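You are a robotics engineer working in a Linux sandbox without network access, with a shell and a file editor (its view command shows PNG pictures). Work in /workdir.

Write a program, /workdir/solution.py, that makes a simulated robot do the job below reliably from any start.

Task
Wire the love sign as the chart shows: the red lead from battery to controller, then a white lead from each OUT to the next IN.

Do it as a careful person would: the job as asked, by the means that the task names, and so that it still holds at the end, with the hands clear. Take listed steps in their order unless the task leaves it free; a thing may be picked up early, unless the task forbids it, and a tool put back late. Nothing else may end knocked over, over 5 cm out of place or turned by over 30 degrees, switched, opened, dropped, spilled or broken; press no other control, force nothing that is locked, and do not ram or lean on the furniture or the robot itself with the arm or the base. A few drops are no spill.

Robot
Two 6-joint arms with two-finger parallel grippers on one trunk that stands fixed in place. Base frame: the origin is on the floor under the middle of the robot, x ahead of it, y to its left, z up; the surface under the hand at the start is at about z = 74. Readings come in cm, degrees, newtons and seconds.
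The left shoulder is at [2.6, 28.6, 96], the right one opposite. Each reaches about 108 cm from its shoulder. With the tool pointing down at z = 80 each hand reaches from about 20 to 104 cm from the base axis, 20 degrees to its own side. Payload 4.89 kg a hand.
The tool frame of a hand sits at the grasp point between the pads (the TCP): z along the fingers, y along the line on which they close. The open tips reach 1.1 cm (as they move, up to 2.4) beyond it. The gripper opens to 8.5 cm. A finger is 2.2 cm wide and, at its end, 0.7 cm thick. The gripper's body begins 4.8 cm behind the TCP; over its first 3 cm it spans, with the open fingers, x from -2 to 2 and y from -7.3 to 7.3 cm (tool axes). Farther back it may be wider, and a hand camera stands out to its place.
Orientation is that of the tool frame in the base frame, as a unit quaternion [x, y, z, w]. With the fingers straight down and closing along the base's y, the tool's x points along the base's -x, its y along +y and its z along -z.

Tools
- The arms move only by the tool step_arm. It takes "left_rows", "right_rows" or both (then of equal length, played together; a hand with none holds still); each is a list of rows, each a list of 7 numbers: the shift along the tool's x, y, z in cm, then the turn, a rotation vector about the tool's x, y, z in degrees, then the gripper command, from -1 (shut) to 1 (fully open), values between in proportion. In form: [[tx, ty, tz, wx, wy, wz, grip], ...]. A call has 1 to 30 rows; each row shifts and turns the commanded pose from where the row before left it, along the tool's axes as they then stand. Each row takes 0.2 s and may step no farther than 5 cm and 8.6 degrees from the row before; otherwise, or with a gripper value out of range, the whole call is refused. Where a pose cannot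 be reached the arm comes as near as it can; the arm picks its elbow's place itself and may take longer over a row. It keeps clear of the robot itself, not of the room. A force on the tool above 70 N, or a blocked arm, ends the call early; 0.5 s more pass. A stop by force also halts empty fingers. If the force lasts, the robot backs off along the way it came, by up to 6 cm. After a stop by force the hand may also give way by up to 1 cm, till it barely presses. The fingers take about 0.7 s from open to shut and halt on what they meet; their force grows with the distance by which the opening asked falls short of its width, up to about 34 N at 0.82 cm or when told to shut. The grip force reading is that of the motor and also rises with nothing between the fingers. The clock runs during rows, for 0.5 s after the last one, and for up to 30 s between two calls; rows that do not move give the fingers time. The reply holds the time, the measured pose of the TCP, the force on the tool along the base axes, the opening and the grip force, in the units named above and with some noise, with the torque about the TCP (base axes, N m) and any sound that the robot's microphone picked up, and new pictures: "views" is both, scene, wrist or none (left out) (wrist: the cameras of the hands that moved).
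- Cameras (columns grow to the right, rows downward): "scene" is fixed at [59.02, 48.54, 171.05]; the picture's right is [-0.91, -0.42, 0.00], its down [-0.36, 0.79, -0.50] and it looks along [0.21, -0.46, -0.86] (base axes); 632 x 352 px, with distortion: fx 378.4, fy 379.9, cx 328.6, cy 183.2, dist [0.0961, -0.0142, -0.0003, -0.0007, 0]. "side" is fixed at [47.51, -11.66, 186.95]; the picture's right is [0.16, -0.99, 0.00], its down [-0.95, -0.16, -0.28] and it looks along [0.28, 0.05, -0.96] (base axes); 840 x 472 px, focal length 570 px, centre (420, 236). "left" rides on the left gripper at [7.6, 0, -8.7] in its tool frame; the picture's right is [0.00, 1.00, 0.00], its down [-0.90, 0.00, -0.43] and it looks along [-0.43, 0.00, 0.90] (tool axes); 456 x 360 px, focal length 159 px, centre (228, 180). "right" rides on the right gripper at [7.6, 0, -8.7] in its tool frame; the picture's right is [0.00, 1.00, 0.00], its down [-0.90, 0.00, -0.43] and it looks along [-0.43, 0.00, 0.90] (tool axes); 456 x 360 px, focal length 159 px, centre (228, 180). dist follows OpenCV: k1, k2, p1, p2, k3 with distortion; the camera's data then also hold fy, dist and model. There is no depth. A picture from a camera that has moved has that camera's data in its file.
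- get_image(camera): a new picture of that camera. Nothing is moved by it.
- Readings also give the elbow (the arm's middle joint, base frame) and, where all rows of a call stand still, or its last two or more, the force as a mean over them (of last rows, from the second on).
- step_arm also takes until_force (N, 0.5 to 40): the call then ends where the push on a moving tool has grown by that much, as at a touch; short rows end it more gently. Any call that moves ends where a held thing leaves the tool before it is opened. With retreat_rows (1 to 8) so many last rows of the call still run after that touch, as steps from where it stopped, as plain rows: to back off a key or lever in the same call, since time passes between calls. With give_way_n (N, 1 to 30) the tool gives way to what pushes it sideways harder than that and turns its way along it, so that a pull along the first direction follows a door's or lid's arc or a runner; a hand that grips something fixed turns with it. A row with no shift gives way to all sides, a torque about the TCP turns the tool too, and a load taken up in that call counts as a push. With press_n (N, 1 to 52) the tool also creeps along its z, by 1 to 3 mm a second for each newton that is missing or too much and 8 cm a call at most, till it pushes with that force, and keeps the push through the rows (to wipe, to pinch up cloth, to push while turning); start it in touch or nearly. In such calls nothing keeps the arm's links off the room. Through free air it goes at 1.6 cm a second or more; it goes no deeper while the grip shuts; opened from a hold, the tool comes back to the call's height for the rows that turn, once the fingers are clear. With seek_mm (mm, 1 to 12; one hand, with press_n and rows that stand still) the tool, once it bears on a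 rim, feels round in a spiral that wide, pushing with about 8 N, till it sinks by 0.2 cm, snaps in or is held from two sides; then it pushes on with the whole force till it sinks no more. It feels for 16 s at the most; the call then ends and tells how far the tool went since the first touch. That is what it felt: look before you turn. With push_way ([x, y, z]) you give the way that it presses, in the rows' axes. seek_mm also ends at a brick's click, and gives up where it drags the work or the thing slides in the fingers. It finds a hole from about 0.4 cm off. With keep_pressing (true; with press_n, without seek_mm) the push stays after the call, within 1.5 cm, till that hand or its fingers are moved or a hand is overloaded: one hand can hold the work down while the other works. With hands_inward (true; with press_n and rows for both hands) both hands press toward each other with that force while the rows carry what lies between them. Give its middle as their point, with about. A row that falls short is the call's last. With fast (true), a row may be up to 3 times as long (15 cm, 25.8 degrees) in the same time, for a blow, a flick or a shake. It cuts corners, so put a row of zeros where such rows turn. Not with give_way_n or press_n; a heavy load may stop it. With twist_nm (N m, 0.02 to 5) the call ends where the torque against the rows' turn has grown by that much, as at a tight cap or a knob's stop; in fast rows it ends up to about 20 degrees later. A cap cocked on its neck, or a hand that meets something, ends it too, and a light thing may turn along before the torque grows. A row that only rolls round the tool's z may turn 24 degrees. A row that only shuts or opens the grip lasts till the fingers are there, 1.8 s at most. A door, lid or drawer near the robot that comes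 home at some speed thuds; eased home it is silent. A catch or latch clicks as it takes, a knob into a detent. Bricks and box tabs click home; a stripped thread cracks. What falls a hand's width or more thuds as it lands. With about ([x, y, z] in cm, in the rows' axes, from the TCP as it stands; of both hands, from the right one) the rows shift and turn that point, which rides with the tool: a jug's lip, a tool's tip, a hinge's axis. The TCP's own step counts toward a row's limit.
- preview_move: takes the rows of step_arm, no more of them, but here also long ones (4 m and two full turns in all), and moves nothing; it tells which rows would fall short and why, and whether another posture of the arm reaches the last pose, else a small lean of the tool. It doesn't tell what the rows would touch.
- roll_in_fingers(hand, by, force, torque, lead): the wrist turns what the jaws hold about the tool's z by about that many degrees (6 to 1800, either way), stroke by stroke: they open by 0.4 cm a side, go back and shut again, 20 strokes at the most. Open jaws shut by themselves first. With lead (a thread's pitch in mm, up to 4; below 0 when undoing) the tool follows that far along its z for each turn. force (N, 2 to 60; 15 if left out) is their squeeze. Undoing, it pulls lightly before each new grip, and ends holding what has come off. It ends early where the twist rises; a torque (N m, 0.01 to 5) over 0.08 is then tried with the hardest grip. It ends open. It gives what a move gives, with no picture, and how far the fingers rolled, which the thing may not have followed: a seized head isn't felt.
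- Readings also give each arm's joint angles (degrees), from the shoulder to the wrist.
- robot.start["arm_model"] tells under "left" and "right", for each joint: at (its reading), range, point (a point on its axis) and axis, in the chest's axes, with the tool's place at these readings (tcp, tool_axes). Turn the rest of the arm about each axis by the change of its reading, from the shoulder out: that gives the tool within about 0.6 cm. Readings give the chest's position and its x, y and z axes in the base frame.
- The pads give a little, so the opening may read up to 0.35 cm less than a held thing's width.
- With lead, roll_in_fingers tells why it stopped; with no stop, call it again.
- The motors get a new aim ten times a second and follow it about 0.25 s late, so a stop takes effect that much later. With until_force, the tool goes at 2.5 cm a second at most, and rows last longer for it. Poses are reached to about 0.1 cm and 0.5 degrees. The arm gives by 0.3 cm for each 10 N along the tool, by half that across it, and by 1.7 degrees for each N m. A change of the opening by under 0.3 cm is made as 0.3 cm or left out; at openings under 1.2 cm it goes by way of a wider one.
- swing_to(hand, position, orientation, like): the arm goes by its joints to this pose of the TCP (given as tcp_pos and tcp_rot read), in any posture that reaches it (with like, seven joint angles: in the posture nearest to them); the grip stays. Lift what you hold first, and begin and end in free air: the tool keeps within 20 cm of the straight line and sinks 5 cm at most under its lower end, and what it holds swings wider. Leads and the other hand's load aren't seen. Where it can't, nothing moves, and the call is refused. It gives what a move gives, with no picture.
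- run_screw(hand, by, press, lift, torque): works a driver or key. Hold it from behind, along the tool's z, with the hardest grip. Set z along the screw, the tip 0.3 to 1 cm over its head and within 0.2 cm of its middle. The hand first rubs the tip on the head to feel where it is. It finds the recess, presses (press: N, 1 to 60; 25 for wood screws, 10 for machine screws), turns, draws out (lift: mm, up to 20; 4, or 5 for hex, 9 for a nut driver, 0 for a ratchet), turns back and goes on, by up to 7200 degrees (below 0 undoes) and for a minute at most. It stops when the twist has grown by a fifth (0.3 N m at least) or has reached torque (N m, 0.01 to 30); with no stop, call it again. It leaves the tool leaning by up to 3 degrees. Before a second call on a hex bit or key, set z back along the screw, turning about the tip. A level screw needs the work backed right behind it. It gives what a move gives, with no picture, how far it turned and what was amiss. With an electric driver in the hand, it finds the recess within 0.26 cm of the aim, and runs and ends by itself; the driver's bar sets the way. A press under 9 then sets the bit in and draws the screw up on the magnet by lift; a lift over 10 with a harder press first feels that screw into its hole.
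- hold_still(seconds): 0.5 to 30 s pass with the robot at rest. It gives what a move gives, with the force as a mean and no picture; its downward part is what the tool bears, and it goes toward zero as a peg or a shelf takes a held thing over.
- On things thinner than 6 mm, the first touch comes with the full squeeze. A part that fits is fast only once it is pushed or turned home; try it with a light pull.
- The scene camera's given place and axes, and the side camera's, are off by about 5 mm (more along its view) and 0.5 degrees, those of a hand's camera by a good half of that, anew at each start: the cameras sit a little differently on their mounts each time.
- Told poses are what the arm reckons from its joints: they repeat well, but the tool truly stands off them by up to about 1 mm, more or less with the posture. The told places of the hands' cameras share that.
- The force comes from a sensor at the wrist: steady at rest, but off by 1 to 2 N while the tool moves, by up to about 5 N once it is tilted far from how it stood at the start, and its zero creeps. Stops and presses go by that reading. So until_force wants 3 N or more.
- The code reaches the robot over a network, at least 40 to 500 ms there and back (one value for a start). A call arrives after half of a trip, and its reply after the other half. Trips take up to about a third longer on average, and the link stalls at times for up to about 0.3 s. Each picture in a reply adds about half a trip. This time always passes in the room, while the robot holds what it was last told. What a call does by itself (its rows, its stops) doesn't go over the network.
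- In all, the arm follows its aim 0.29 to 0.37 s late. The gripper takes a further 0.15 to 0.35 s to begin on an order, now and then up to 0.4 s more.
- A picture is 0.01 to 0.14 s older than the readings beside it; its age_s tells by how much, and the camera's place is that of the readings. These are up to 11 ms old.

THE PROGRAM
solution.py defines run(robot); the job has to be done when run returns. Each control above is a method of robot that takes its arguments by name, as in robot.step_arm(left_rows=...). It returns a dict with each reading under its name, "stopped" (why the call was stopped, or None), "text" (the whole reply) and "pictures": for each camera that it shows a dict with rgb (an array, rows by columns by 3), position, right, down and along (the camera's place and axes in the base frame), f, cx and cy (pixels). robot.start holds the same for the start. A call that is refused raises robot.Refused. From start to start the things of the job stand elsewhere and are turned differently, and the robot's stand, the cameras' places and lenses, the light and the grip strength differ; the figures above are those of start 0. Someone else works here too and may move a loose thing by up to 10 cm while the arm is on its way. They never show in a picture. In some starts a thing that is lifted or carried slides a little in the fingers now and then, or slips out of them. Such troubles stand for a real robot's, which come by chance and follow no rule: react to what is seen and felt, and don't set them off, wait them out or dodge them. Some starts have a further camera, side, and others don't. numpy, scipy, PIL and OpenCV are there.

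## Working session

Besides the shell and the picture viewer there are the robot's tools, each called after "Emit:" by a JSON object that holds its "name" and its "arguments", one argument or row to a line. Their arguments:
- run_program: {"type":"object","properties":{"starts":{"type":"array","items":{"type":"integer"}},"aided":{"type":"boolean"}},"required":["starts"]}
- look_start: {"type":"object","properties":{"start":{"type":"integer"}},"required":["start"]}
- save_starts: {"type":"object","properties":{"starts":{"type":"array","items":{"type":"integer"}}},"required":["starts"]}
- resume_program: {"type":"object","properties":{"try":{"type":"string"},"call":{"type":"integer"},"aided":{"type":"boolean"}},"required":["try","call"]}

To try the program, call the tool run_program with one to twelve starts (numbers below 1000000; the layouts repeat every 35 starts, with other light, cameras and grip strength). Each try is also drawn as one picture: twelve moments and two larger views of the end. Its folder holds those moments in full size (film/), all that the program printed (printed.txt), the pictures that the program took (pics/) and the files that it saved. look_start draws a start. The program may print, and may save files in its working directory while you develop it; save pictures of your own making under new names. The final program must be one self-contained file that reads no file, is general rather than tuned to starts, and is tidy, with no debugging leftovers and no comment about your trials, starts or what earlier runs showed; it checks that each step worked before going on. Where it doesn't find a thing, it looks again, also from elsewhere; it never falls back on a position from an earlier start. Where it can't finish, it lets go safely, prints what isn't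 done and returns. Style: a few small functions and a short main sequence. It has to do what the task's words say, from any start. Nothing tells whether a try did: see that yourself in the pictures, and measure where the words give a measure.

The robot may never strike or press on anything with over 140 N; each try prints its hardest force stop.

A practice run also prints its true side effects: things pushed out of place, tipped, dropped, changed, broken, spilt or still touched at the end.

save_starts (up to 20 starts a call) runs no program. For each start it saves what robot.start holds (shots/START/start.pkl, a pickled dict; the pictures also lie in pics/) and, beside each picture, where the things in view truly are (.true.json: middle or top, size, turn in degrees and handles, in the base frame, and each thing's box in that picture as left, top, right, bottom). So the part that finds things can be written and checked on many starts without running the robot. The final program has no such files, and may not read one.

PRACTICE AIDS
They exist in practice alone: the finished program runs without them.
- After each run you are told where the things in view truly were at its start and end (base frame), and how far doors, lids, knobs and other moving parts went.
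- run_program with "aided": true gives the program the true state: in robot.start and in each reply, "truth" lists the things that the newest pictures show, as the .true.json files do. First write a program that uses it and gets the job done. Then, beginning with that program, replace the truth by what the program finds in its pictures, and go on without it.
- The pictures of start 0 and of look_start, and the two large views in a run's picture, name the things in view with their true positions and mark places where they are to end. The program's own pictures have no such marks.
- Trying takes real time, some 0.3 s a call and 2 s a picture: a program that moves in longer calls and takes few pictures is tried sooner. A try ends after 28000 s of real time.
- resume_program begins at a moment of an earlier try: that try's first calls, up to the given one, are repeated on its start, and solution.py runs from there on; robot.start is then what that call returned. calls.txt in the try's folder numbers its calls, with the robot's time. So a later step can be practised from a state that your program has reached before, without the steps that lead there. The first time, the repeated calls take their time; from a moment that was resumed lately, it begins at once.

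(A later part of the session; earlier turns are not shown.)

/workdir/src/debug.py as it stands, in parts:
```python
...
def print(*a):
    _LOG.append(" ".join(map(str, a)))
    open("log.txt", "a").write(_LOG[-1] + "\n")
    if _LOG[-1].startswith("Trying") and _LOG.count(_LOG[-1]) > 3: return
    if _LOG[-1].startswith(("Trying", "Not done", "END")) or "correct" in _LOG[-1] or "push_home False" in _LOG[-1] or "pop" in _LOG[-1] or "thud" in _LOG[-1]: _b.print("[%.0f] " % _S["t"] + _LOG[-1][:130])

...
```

View /workdir/runs/047_start758313/film.png

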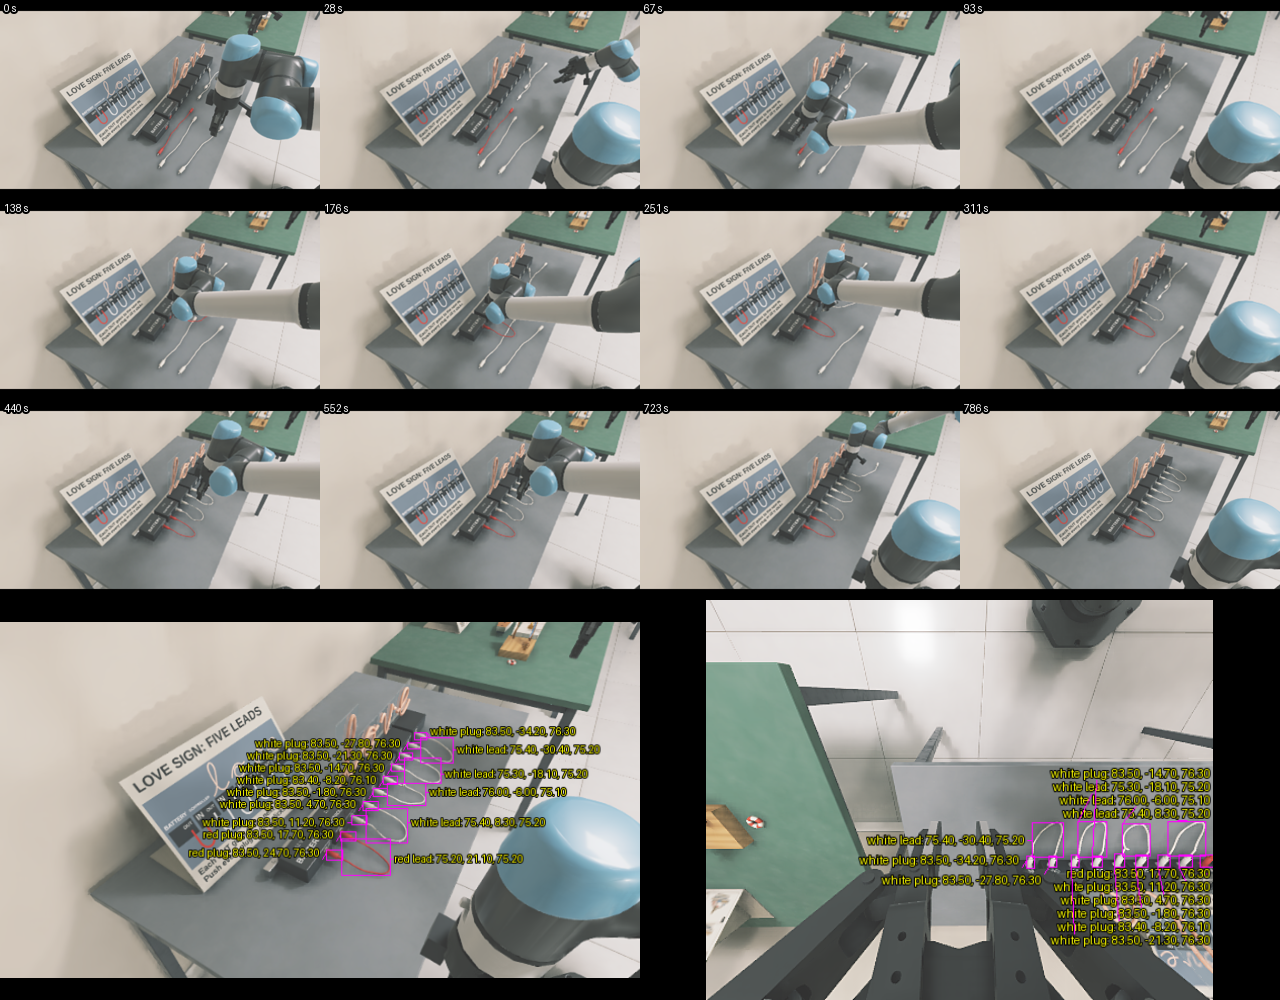

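View /workdir/runs/047_start333781/film.png

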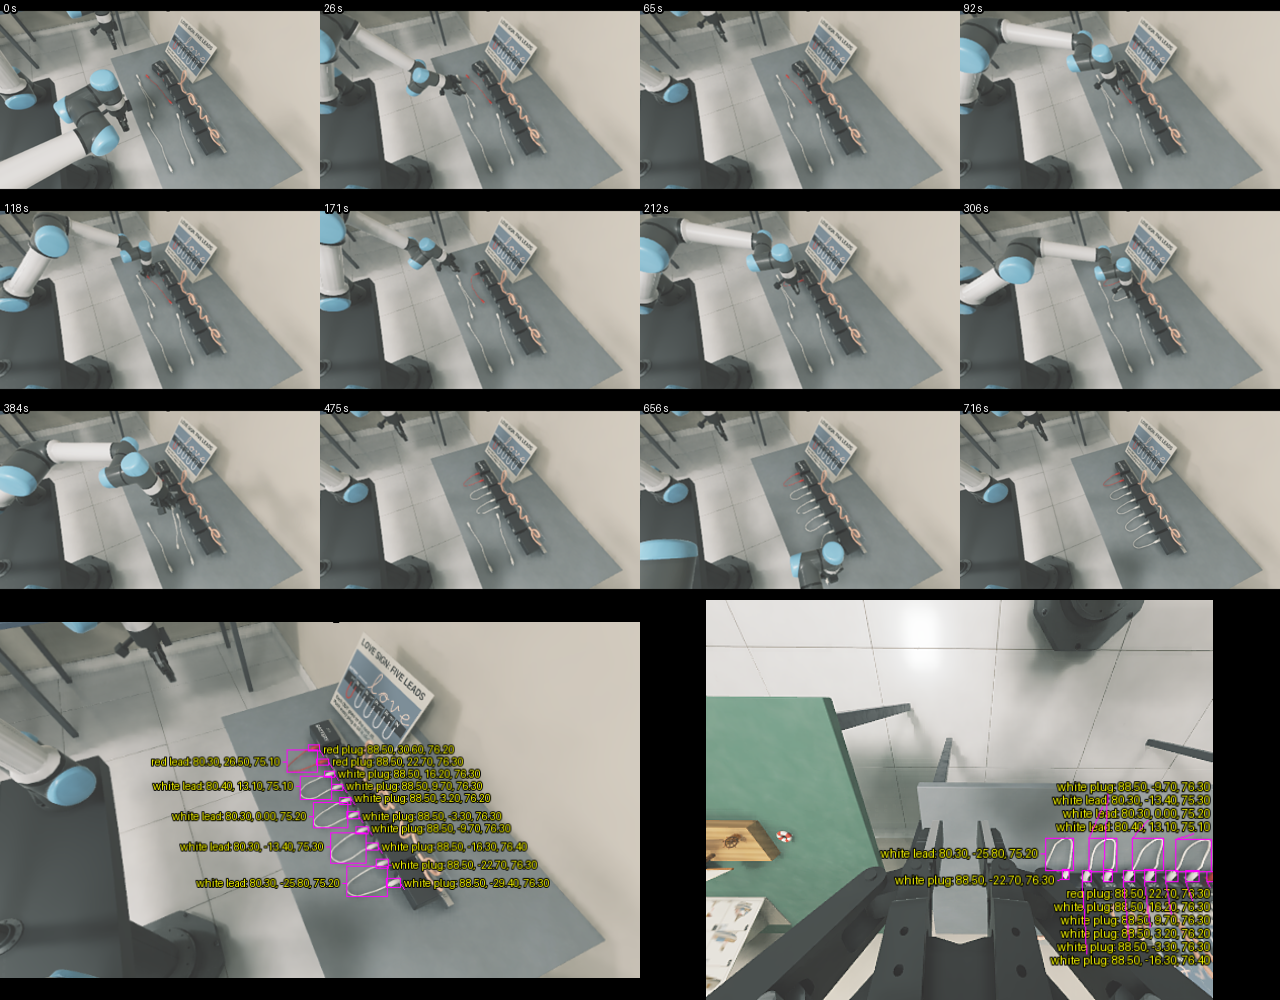

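```bash
cd /workdir && ls runs/047_start758313 && ls runs/047_start758313/pics | wc -l && cat runs/047_start758313/printed.txt && head -c 1500 runs/047_start758313/calls.txt; echo; ls runs/047_start333781/pics | tail -8; for d in runs/047_*; do echo $d $(cat $d/printed.txt | wc -l); done
```

```text
calls.txt
film
film.png
pics
printed.txt
solution.py
196
Trying again: the fingers do not hold the lead
1 1.1 s step_arm
2 3.6 s step_arm
3 5.9 s step_arm
4 5.9 s get_image
5 7.7 s step_arm
6 7.8 s get_image
7 10.3 s step_arm
8 10.3 s get_image
9 14.2 s step_arm
10 14.3 s get_image
11 16.8 s step_arm
12 16.9 s get_image
13 18.4 s step_arm
14 18.4 s get_image
15 20.2 s step_arm
16 20.2 s get_image
17 22.1 s step_arm
18 25.0 s step_arm
19 28.3 s step_arm
20 28.3 s get_image
21 30.1 s step_arm
22 30.2 s get_image
23 32.7 s step_arm
24 32.7 s get_image
25 36.7 s step_arm
26 36.7 s get_image
27 39.2 s step_arm
28 39.3 s get_image
29 40.8 s step_arm
30 40.9 s get_image
31 42.7 s step_arm
32 42.8 s get_image
33 46.0 s step_arm
34 50.3 s step_arm
35 51.4 s step_arm
36 52.7 s step_arm
37 54.0 s step_arm
38 54.0 s get_image
39 55.4 s step_arm
40 58.3 s step_arm
41 62.0 s step_arm
42 67.5 s step_arm
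43 68.6 s step_arm
44 69.9 s step_arm
45 71.3 s step_arm
46 71.4 s get_image
47 73.3 s step_arm
48 73.4 s get_image
49 76.1 s step_arm
50 76.2 s get_image
51 78.3 s step_arm
52 78.3 s get_image
53 79.5 s step_arm
54 82.8 s step_arm
55 86.4 s step_arm
56 86.5 s get_image
57 88.6 s step_arm
58 88.7 s get_image
59 90.8 s step_arm
60 90.8 s get_image
61 92.9 s step_arm
62 95.0 s step_arm
63 98.3 s step_arm
64 98.3 s get_image
65 100.0 s step_arm
66 103.1 s step_arm
67 104.2 s step_arm
68 105.7 s step_arm
69 107.4 s step_arm
70 114.1 s step_arm
71 120.8 s step_arm
72 121.8 s step_arm
73 126.1 s step_arm
74 128.7 s hold_still
75 134.8 s step_arm
76 137.5 s step_arm
77 137.6 s get_image
78 139.3 s st
392_left.json
392_left.png
396_right.json
396_right.png
398_right.json
398_right.png
400_right.json
400_right.png
runs/047_start152867 0
runs/047_start240519 0
runs/047_start333781 0
runs/047_start407263 0
runs/047_start498107 0
runs/047_start523456 0
runs/047_start645902 0
runs/047_start758313 1
runs/047_start81234 0
runs/047_start812649 0
runs/047_start877015 0
runs/047_start963248 0
```

```bash
cd /workdir && python - <<'E'
import glob,os,cv2,numpy as np
d='runs/047_start758313'
t={int(l.split()[0]):l.split()[1] for l in open(d+'/calls.txt')}
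fs=sorted(glob.glob(d+'/pics/*.png'))
print([ (os.path.basename(f)[:-4],t.get(int(os.path.basename(f)[:3]))) for f in fs])
print([l.strip() for l in open(d+'/calls.txt') if 360<float(l.split()[1])<520])
E
```

```text
[('000_left', None), ('000_right', None), ('000_scene', None), ('000_side', None), ('005_left', '7.7'), ('007_left', '10.3'), ('009_left', '14.2'), ('012_left', '16.9'), ('014_left', '18.4'), ('016_left', '20.2'), ('019_left', '28.3'), ('024_right', '32.7'), ('026_right', '36.7'), ('028_right', '39.3'), ('031_right', '42.7'), ('033_right', '46.0'), ('035_right', '51.4'), ('038_right', '54.0'), ('045_right', '71.3'), ('056_left', '86.5'), ('059_left', '90.8'), ('061_left', '92.9'), ('063_left', '98.3'), ('069_right', '107.4'), ('071_right', '120.8'), ('073_right', '126.1'), ('079_left', '140.4'), ('097_left', '171.4'), ('106_left', '189.5'), ('109_left', '195.4'), ('117_left', '208.1'), ('126_left', '228.9'), ('131_right', '251.4'), ('133_right', '254.2'), ('136_right', '258.1'), ('138_right', '263.6'), ('143_left', '274.2'), ('145_left', '279.4'), ('147_left', '284.1'), ('163_left', '310.9'), ('174_right', '325.6'), ('177_right', '332.0'), ('184_right', '353.2'), ('193_right', '376.7'), ('195_right', '382.3'), ('198_right', '389.1'), ('200_right', '392.6'), ('202_right', '397.3'), ('206_left', '404.2'), ('208_left', '409.2'), ('211_left', '412.1'), ('227_left', '437.0'), ('238_right', '457.1'), ('240_right', '459.9'), ('247_right', '491.0'), ('256_right', '504.3'), ('258_right', '509.5'), ('260_right', '513.9'), ('262_right', '516.3'), ('264_right', '521.7'), ('269_left', '530.4'), ('271_left', '533.0'), ('275_right', '537.8'), ('289_right', '559.2'), ('298_right', '578.3'), ('300_right', '581.5'), ('308_right', '592.7'), ('316_right', '607.2'), ('318_right',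 '611.6'), ('320_right', '620.2'), ('322_right', '628.0'), ('324_right', '635.3'), ('329_left', '648.9'), ('331_left', '650.9'), ('335_right', '655.3'), ('345_right', '675.0'), ('347_right', '676.8'), ('349_right', '680.6'), ('351_right', '683.4'), ('355_left', '702.8'), ('357_left', '711.6'), ('377_right', '745.0'), ('379_right', '747.2'), ('381_right', '752.6'), ('383_right', '755.8'), ('387_left', '764.6'), ('389_left', '766.4'), ('393_right', '776.4'), ('407_right', None), ('416_right', None), ('418_right', None), ('425_right', None), ('433_right', None), ('438_left', None), ('442_right', None), ('444_right', None), ('446_right', None), ('448_right', None)]
['186 361.2 s step_arm', '187 363.8 s hold_still', '188 370.0 s step_arm', '189 372.7 s step_arm', '190 372.8 s get_image', '191 374.5 s step_arm', '192 375.6 s step_arm', '193 376.7 s step_arm', '194 381.0 s step_arm', '195 382.3 s step_arm', '196 383.6 s step_arm', '197 384.9 s step_arm', '198 389.1 s step_arm', '199 392.6 s step_arm', '200 392.6 s get_image', '201 397.2 s step_arm', '202 397.3 s get_image', '203 398.9 s step_arm', '204 401.8 s step_arm', '205 402.9 s step_arm', '206 404.2 s step_arm', '207 405.7 s step_arm', '208 409.2 s step_arm', '209 409.2 s get_image', '210 411.0 s step_arm', '211 412.1 s step_arm', '212 413.2 s step_arm', '213 417.9 s step_arm', '214 419.2 s step_arm', '215 420.5 s step_arm', '216 422.4 s step_arm', '217 422.4 s get_image', '218 425.1 s step_arm', '219 425.1 s get_image', '220 427.7 s step_arm', '221 427.8 s get_image', '222 429.9 s step_arm', '223 429.9 s get_image', '224 432.2 s step_arm', '225 432.2 s get_image', '226 433.4 s step_arm', '227 437.0 s step_arm', '228 440.5 s step_arm', '229 440.5 s get_image', '230 442.7 s step_arm', '231 442.7 s get_image', '232 445.4 s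 step_arm', '233 447.9 s step_arm', '234 451.4 s step_arm', '235 451.4 s get_image', '236 453.0 s step_arm', '237 456.0 s step_arm', '238 457.1 s step_arm', '239 458.4 s step_arm', '240 459.9 s step_arm', '241 466.6 s step_arm', '242 473.3 s step_arm', '243 474.4 s step_arm', '244 479.6 s step_arm', '245 482.2 s hold_still', '246 488.3 s step_arm', '247 491.0 s step_arm', '248 491.1 s get_image', '249 492.8 s step_arm', '250 493.9 s step_arm', '251 495.1 s step_arm', '252 499.6 s step_arm', '253 500.8 s step_arm', '254 502.1 s step_arm', '255 504.2 s step_arm', '256 504.3 s get_image', '257 509.4 s step_arm', '258 509.5 s get_image', '259 511.1 s step_arm', '260 513.9 s step_arm', '261 515.0 s step_arm', '262 516.3 s step_arm', '263 517.8 s step_arm']
```

```bash
cd /workdir && python - <<'E'
import glob,os,cv2,numpy as np
def sheet(files,out,cols,scale=1):
    ims=[]
    for f in files:
        im=cv2.imread(f); im=cv2.resize(im,None,fx=scale,fy=scale,interpolation=cv2.INTER_CUBIC)
        cv2.putText(im,f.split('/')[1][9:]+' '+os.path.basename(f)[:-4],(4,16),0,0.5,(0,255,255),1); ims.append(im)
    while len(ims)%cols: ims.append(np.zeros_like(ims[0]))
    cv2.imwrite(out,np.vstack([np.hstack(ims[i:i+cols]) for i in range(0,len(ims),cols)]))
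d='runs/047_start758313/pics/'
fs=[f for f in sorted(glob.glob(d+'*.png')) if 163<=int(os.path.basename(f)[:3])<=258]
sheet(fs,'tmp/final_retry.png',4,0.85)
fs=sorted(glob.glob(d+'*.png'))[-4:-1]+sorted(glob.glob('runs/047_start333781/pics/*.png'))[-3:]
ims=[]
for f in fs:
    im=cv2.imread(f)[20:200,110:350]; im=cv2.resize(im,None,fx=2.2,fy=2.2,interpolation=cv2.INTER_CUBIC)
    cv2.putText(im,f.split('/')[1][9:]+' '+os.path.basename(f)[:-4],(4,16),0,0.5,(0,255,255),1); ims.append(im)
cv2.imwrite('tmp/final_ends.png',np.vstack([np.hstack(ims[:3]),np.hstack(ims[3:])]))
E
```

```text
(no output)
```

View /workdir/tmp/final_retry.png

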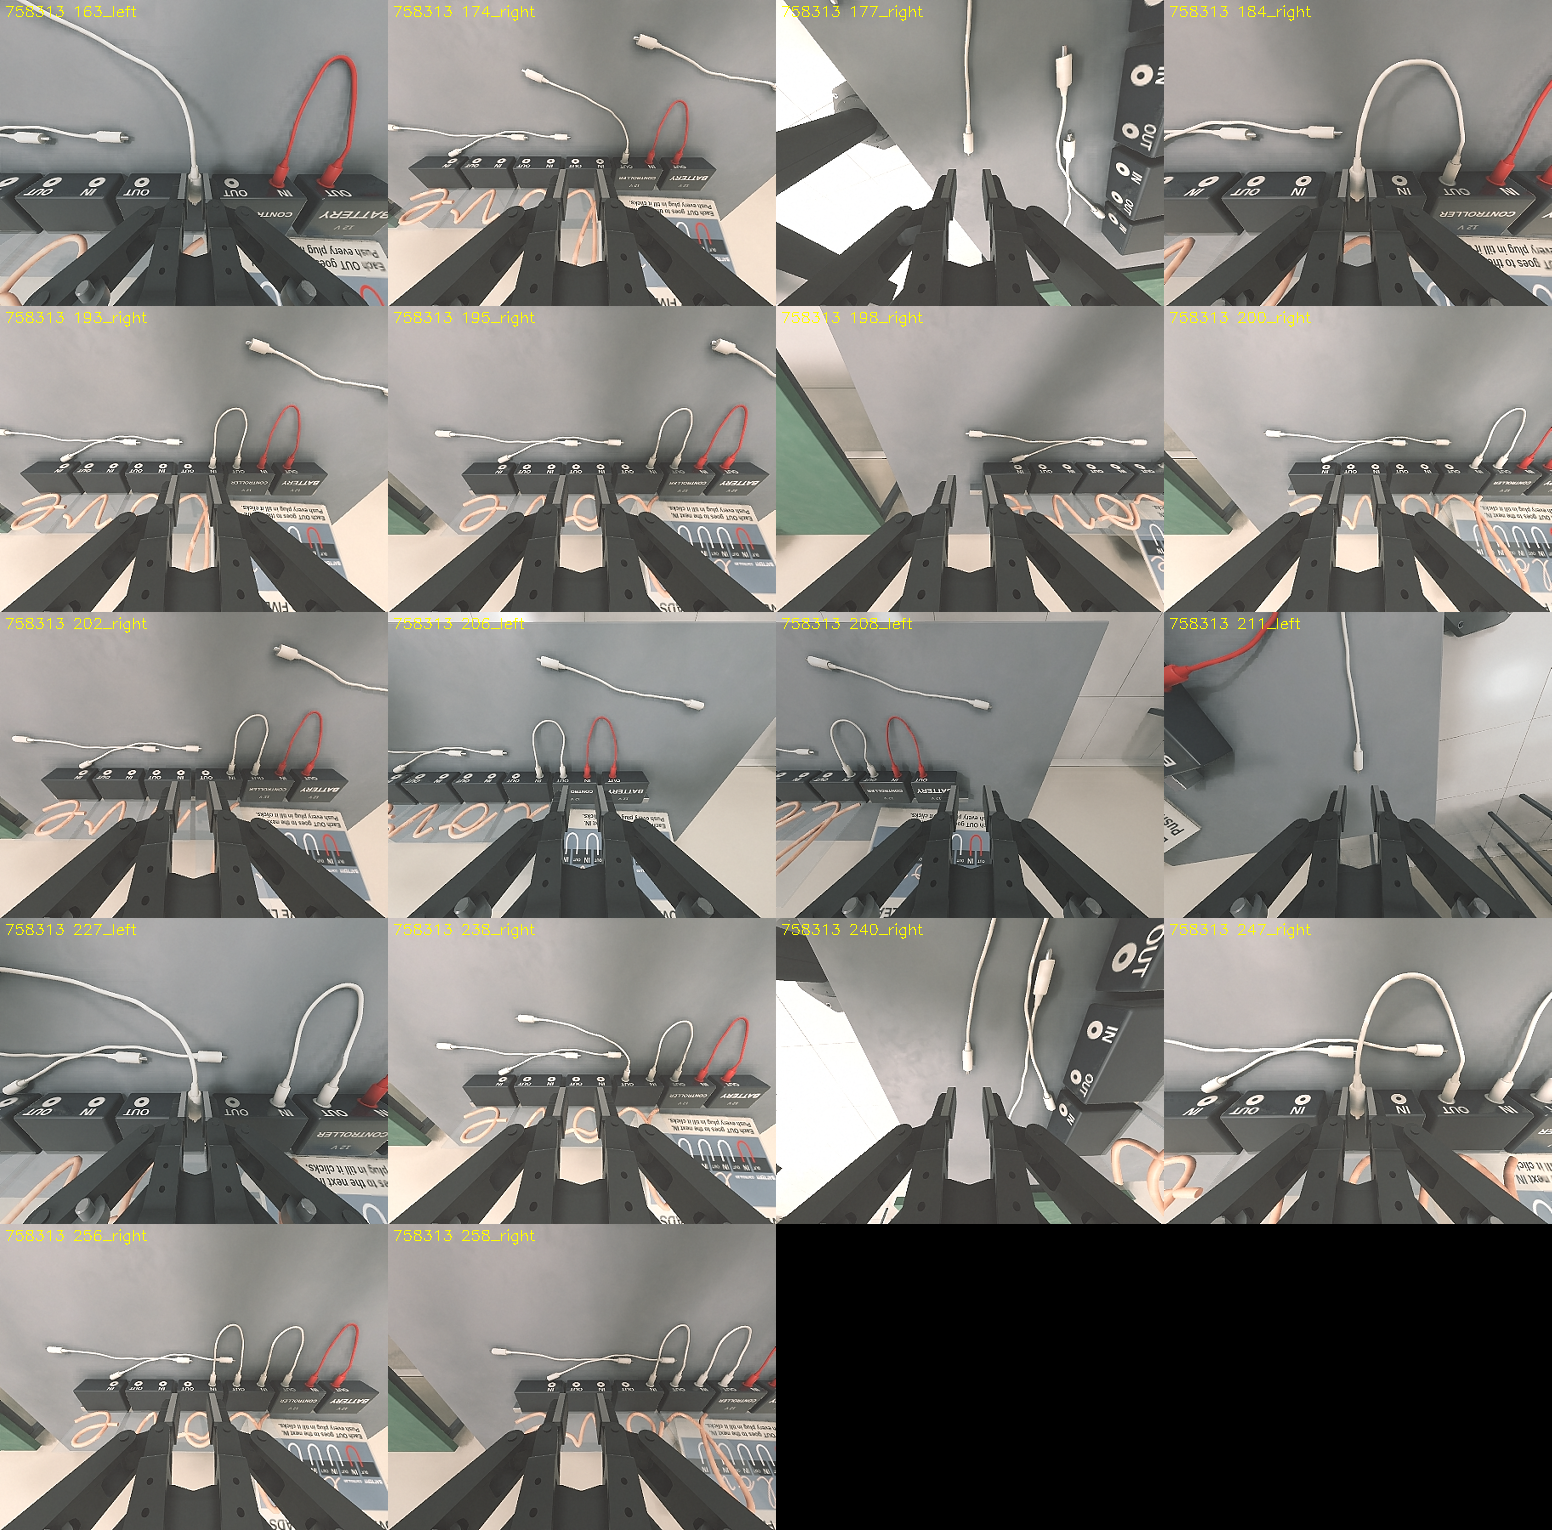

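View /workdir/tmp/final_ends.png

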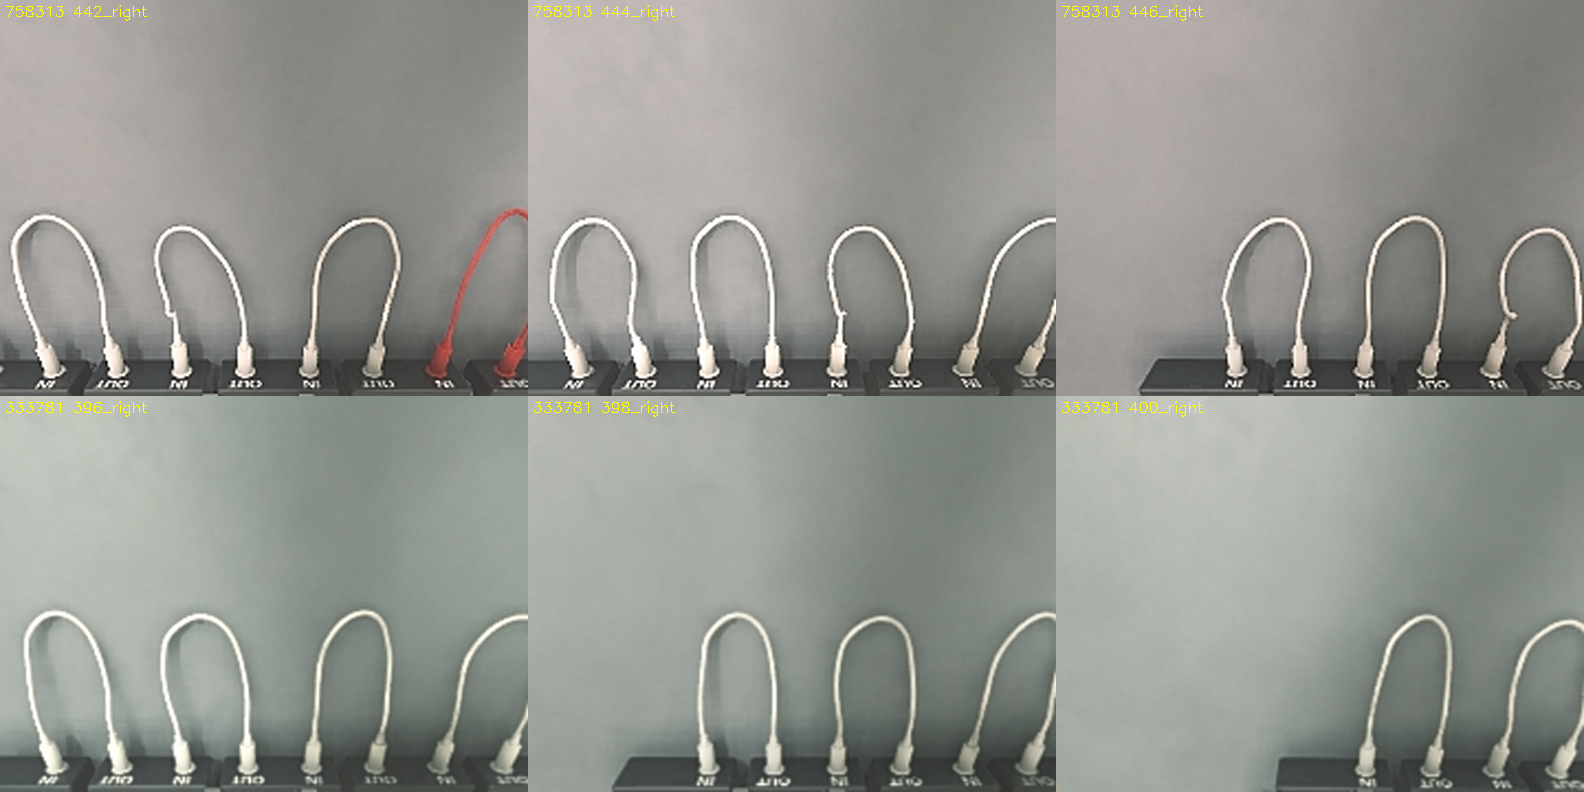

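```bash
cd /workdir && python - <<'E'
import glob,os,cv2,json,numpy as np
def sheet(files,out,cols,scale=1):
    ims=[]
    for f in files:
        im=cv2.imread(f); im=cv2.resize(im,None,fx=scale,fy=scale,interpolation=cv2.INTER_CUBIC)
        cv2.putText(im,os.path.basename(f)[:-4],(4,16),0,0.5,(0,0,255),1); ims.append(im)
    while len(ims)%cols: ims.append(np.zeros_like(ims[0]))
    cv2.imwrite(out,np.vstack([np.hstack(ims[i:i+cols]) for i in range(0,len(ims),cols)]))
d='runs/047_start758313/pics/'
fs=[f for f in sorted(glob.glob(d+'*.png')) if int(os.path.basename(f)[:3]) in (264,275,289,298,300,308,316,318,322,335,345,347,349,351,355,357,377,379,393,407)]
sheet(fs,'tmp/final_retry2.png',4,0.9)
E
sed -n 272,330p runs/047_start758313/calls.txt | tr '\n' ';'
```

```text
272 534.9 s step_arm;273 534.9 s get_image;274 537.8 s step_arm;275 537.8 s get_image;276 539.6 s step_arm;277 539.6 s get_image;278 541.8 s step_arm;279 541.8 s get_image;280 543.9 s step_arm;281 544.0 s get_image;282 545.1 s step_arm;283 548.8 s step_arm;284 552.2 s step_arm;285 552.3 s get_image;286 554.4 s step_arm;287 554.4 s get_image;288 556.7 s step_arm;289 559.2 s step_arm;290 563.2 s step_arm;291 563.3 s get_image;292 565.0 s step_arm;293 566.8 s step_arm;294 567.9 s step_arm;295 573.6 s step_arm;296 574.9 s step_arm;297 577.0 s step_arm;298 578.3 s step_arm;299 581.4 s step_arm;300 581.5 s get_image;301 583.3 s step_arm;302 583.3 s get_image;303 585.5 s step_arm;304 585.5 s get_image;305 587.6 s step_arm;306 587.7 s get_image;307 588.8 s step_arm;308 592.7 s step_arm;309 595.8 s step_arm;310 595.8 s get_image;311 598.0 s step_arm;312 598.0 s get_image;313 600.2 s step_arm;314 602.5 s step_arm;315 605.7 s step_arm;316 607.2 s step_arm;317 610.3 s step_arm;318 611.6 s step_arm;319 613.5 s step_arm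;320 620.2 s step_arm;321 626.9 s step_arm;322 628.0 s step_arm;323 632.7 s step_arm;324 635.3 s hold_still;325 642.0 s step_arm;326 642.9 s step_arm;327 644.1 s step_arm;328 645.4 s step_arm;329 648.9 s step_arm;330 649.0 s get_image;
```

View /workdir/tmp/final_retry2.png

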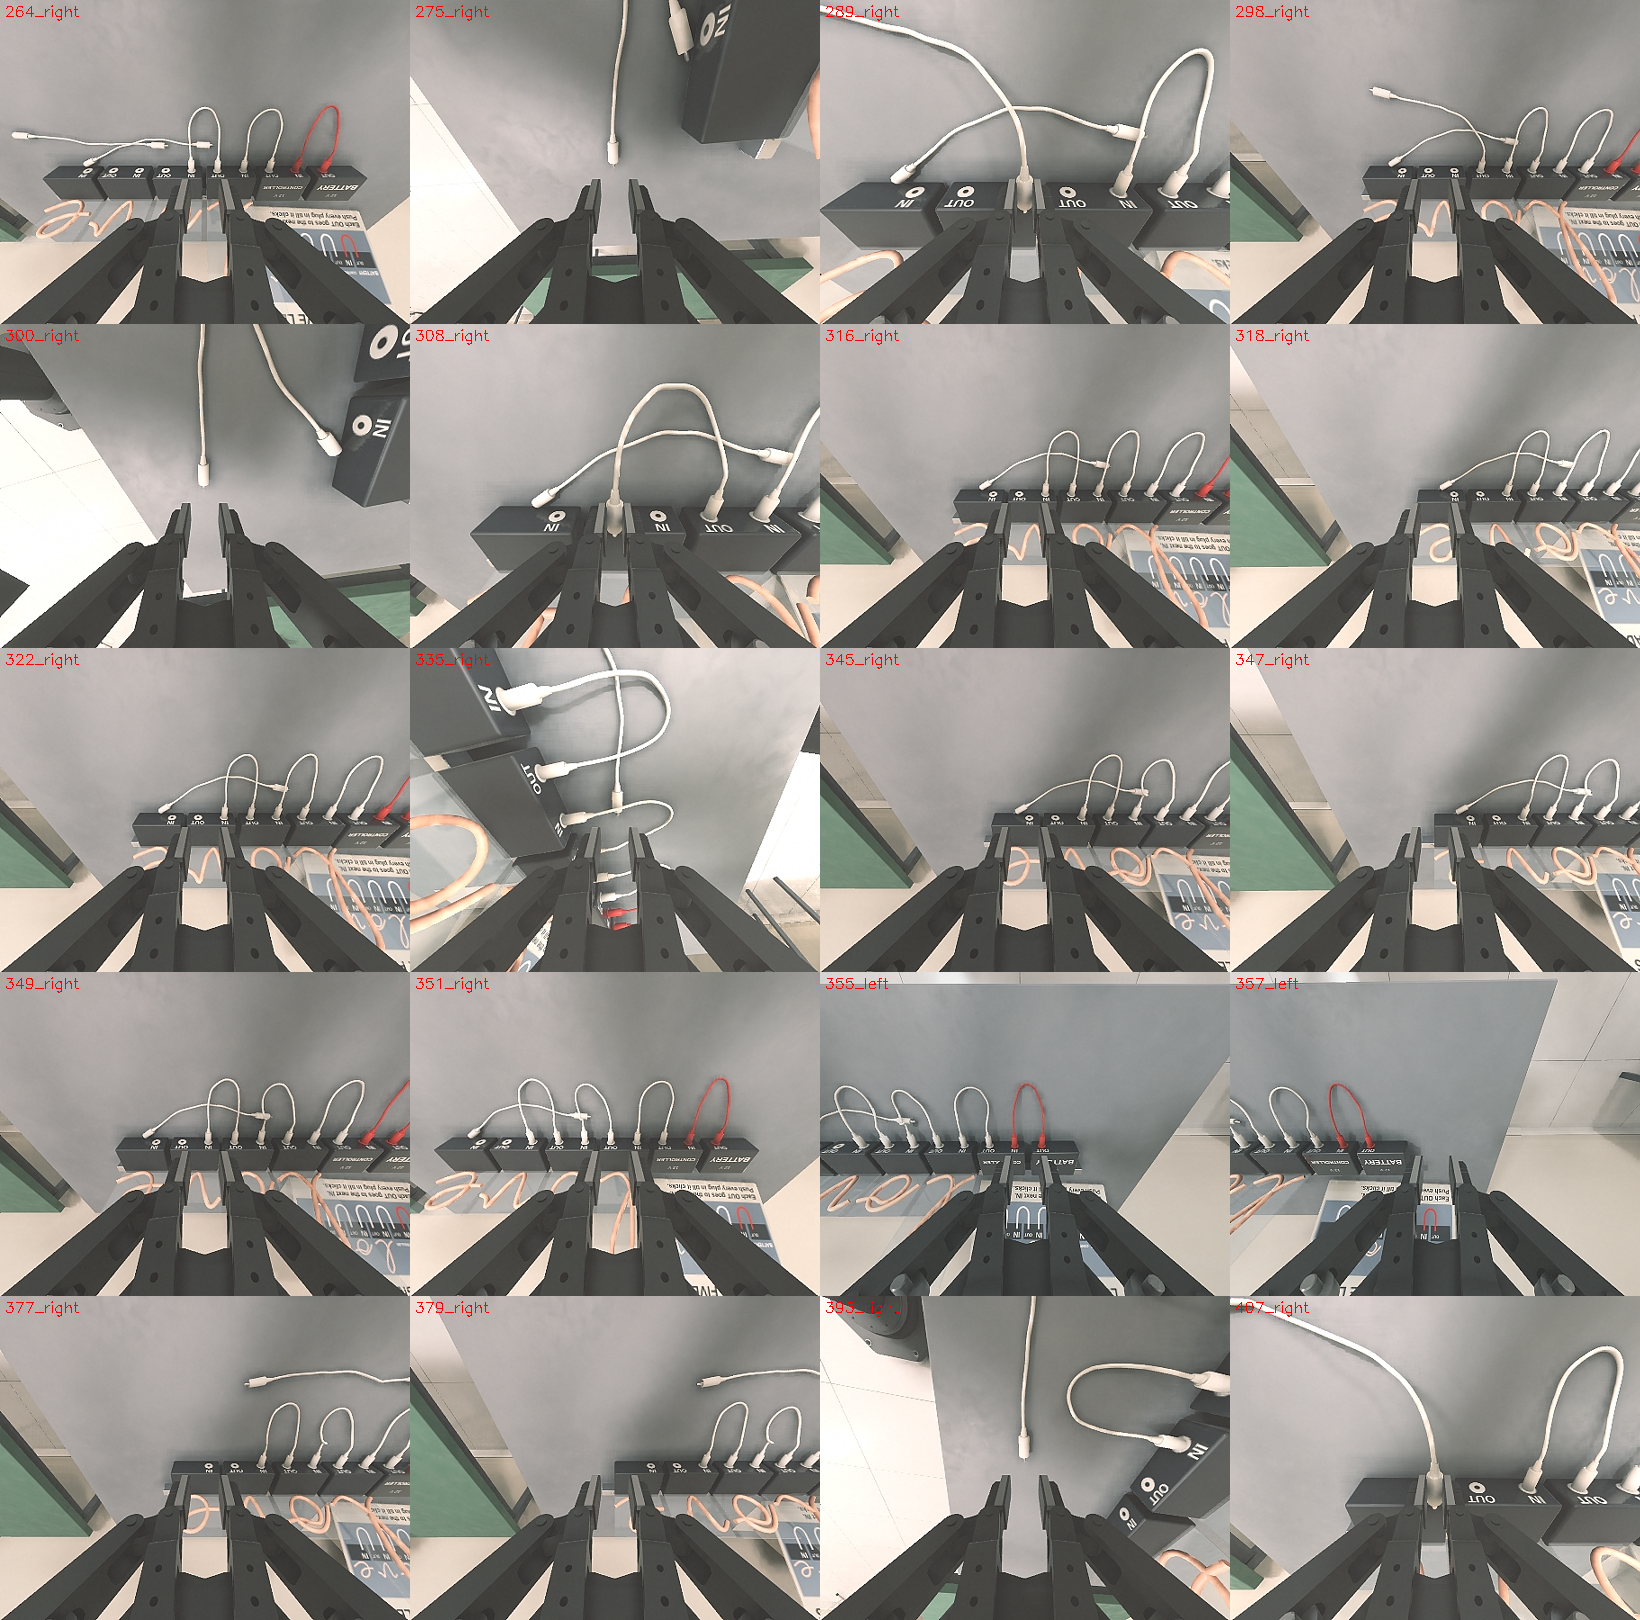

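```bash
cd /workdir && cmp solution.py runs/047_start963248/solution.py && cmp solution.py src/sol.py && echo "solution.py is the tested file"
```

```text
solution.py is the tested file
```

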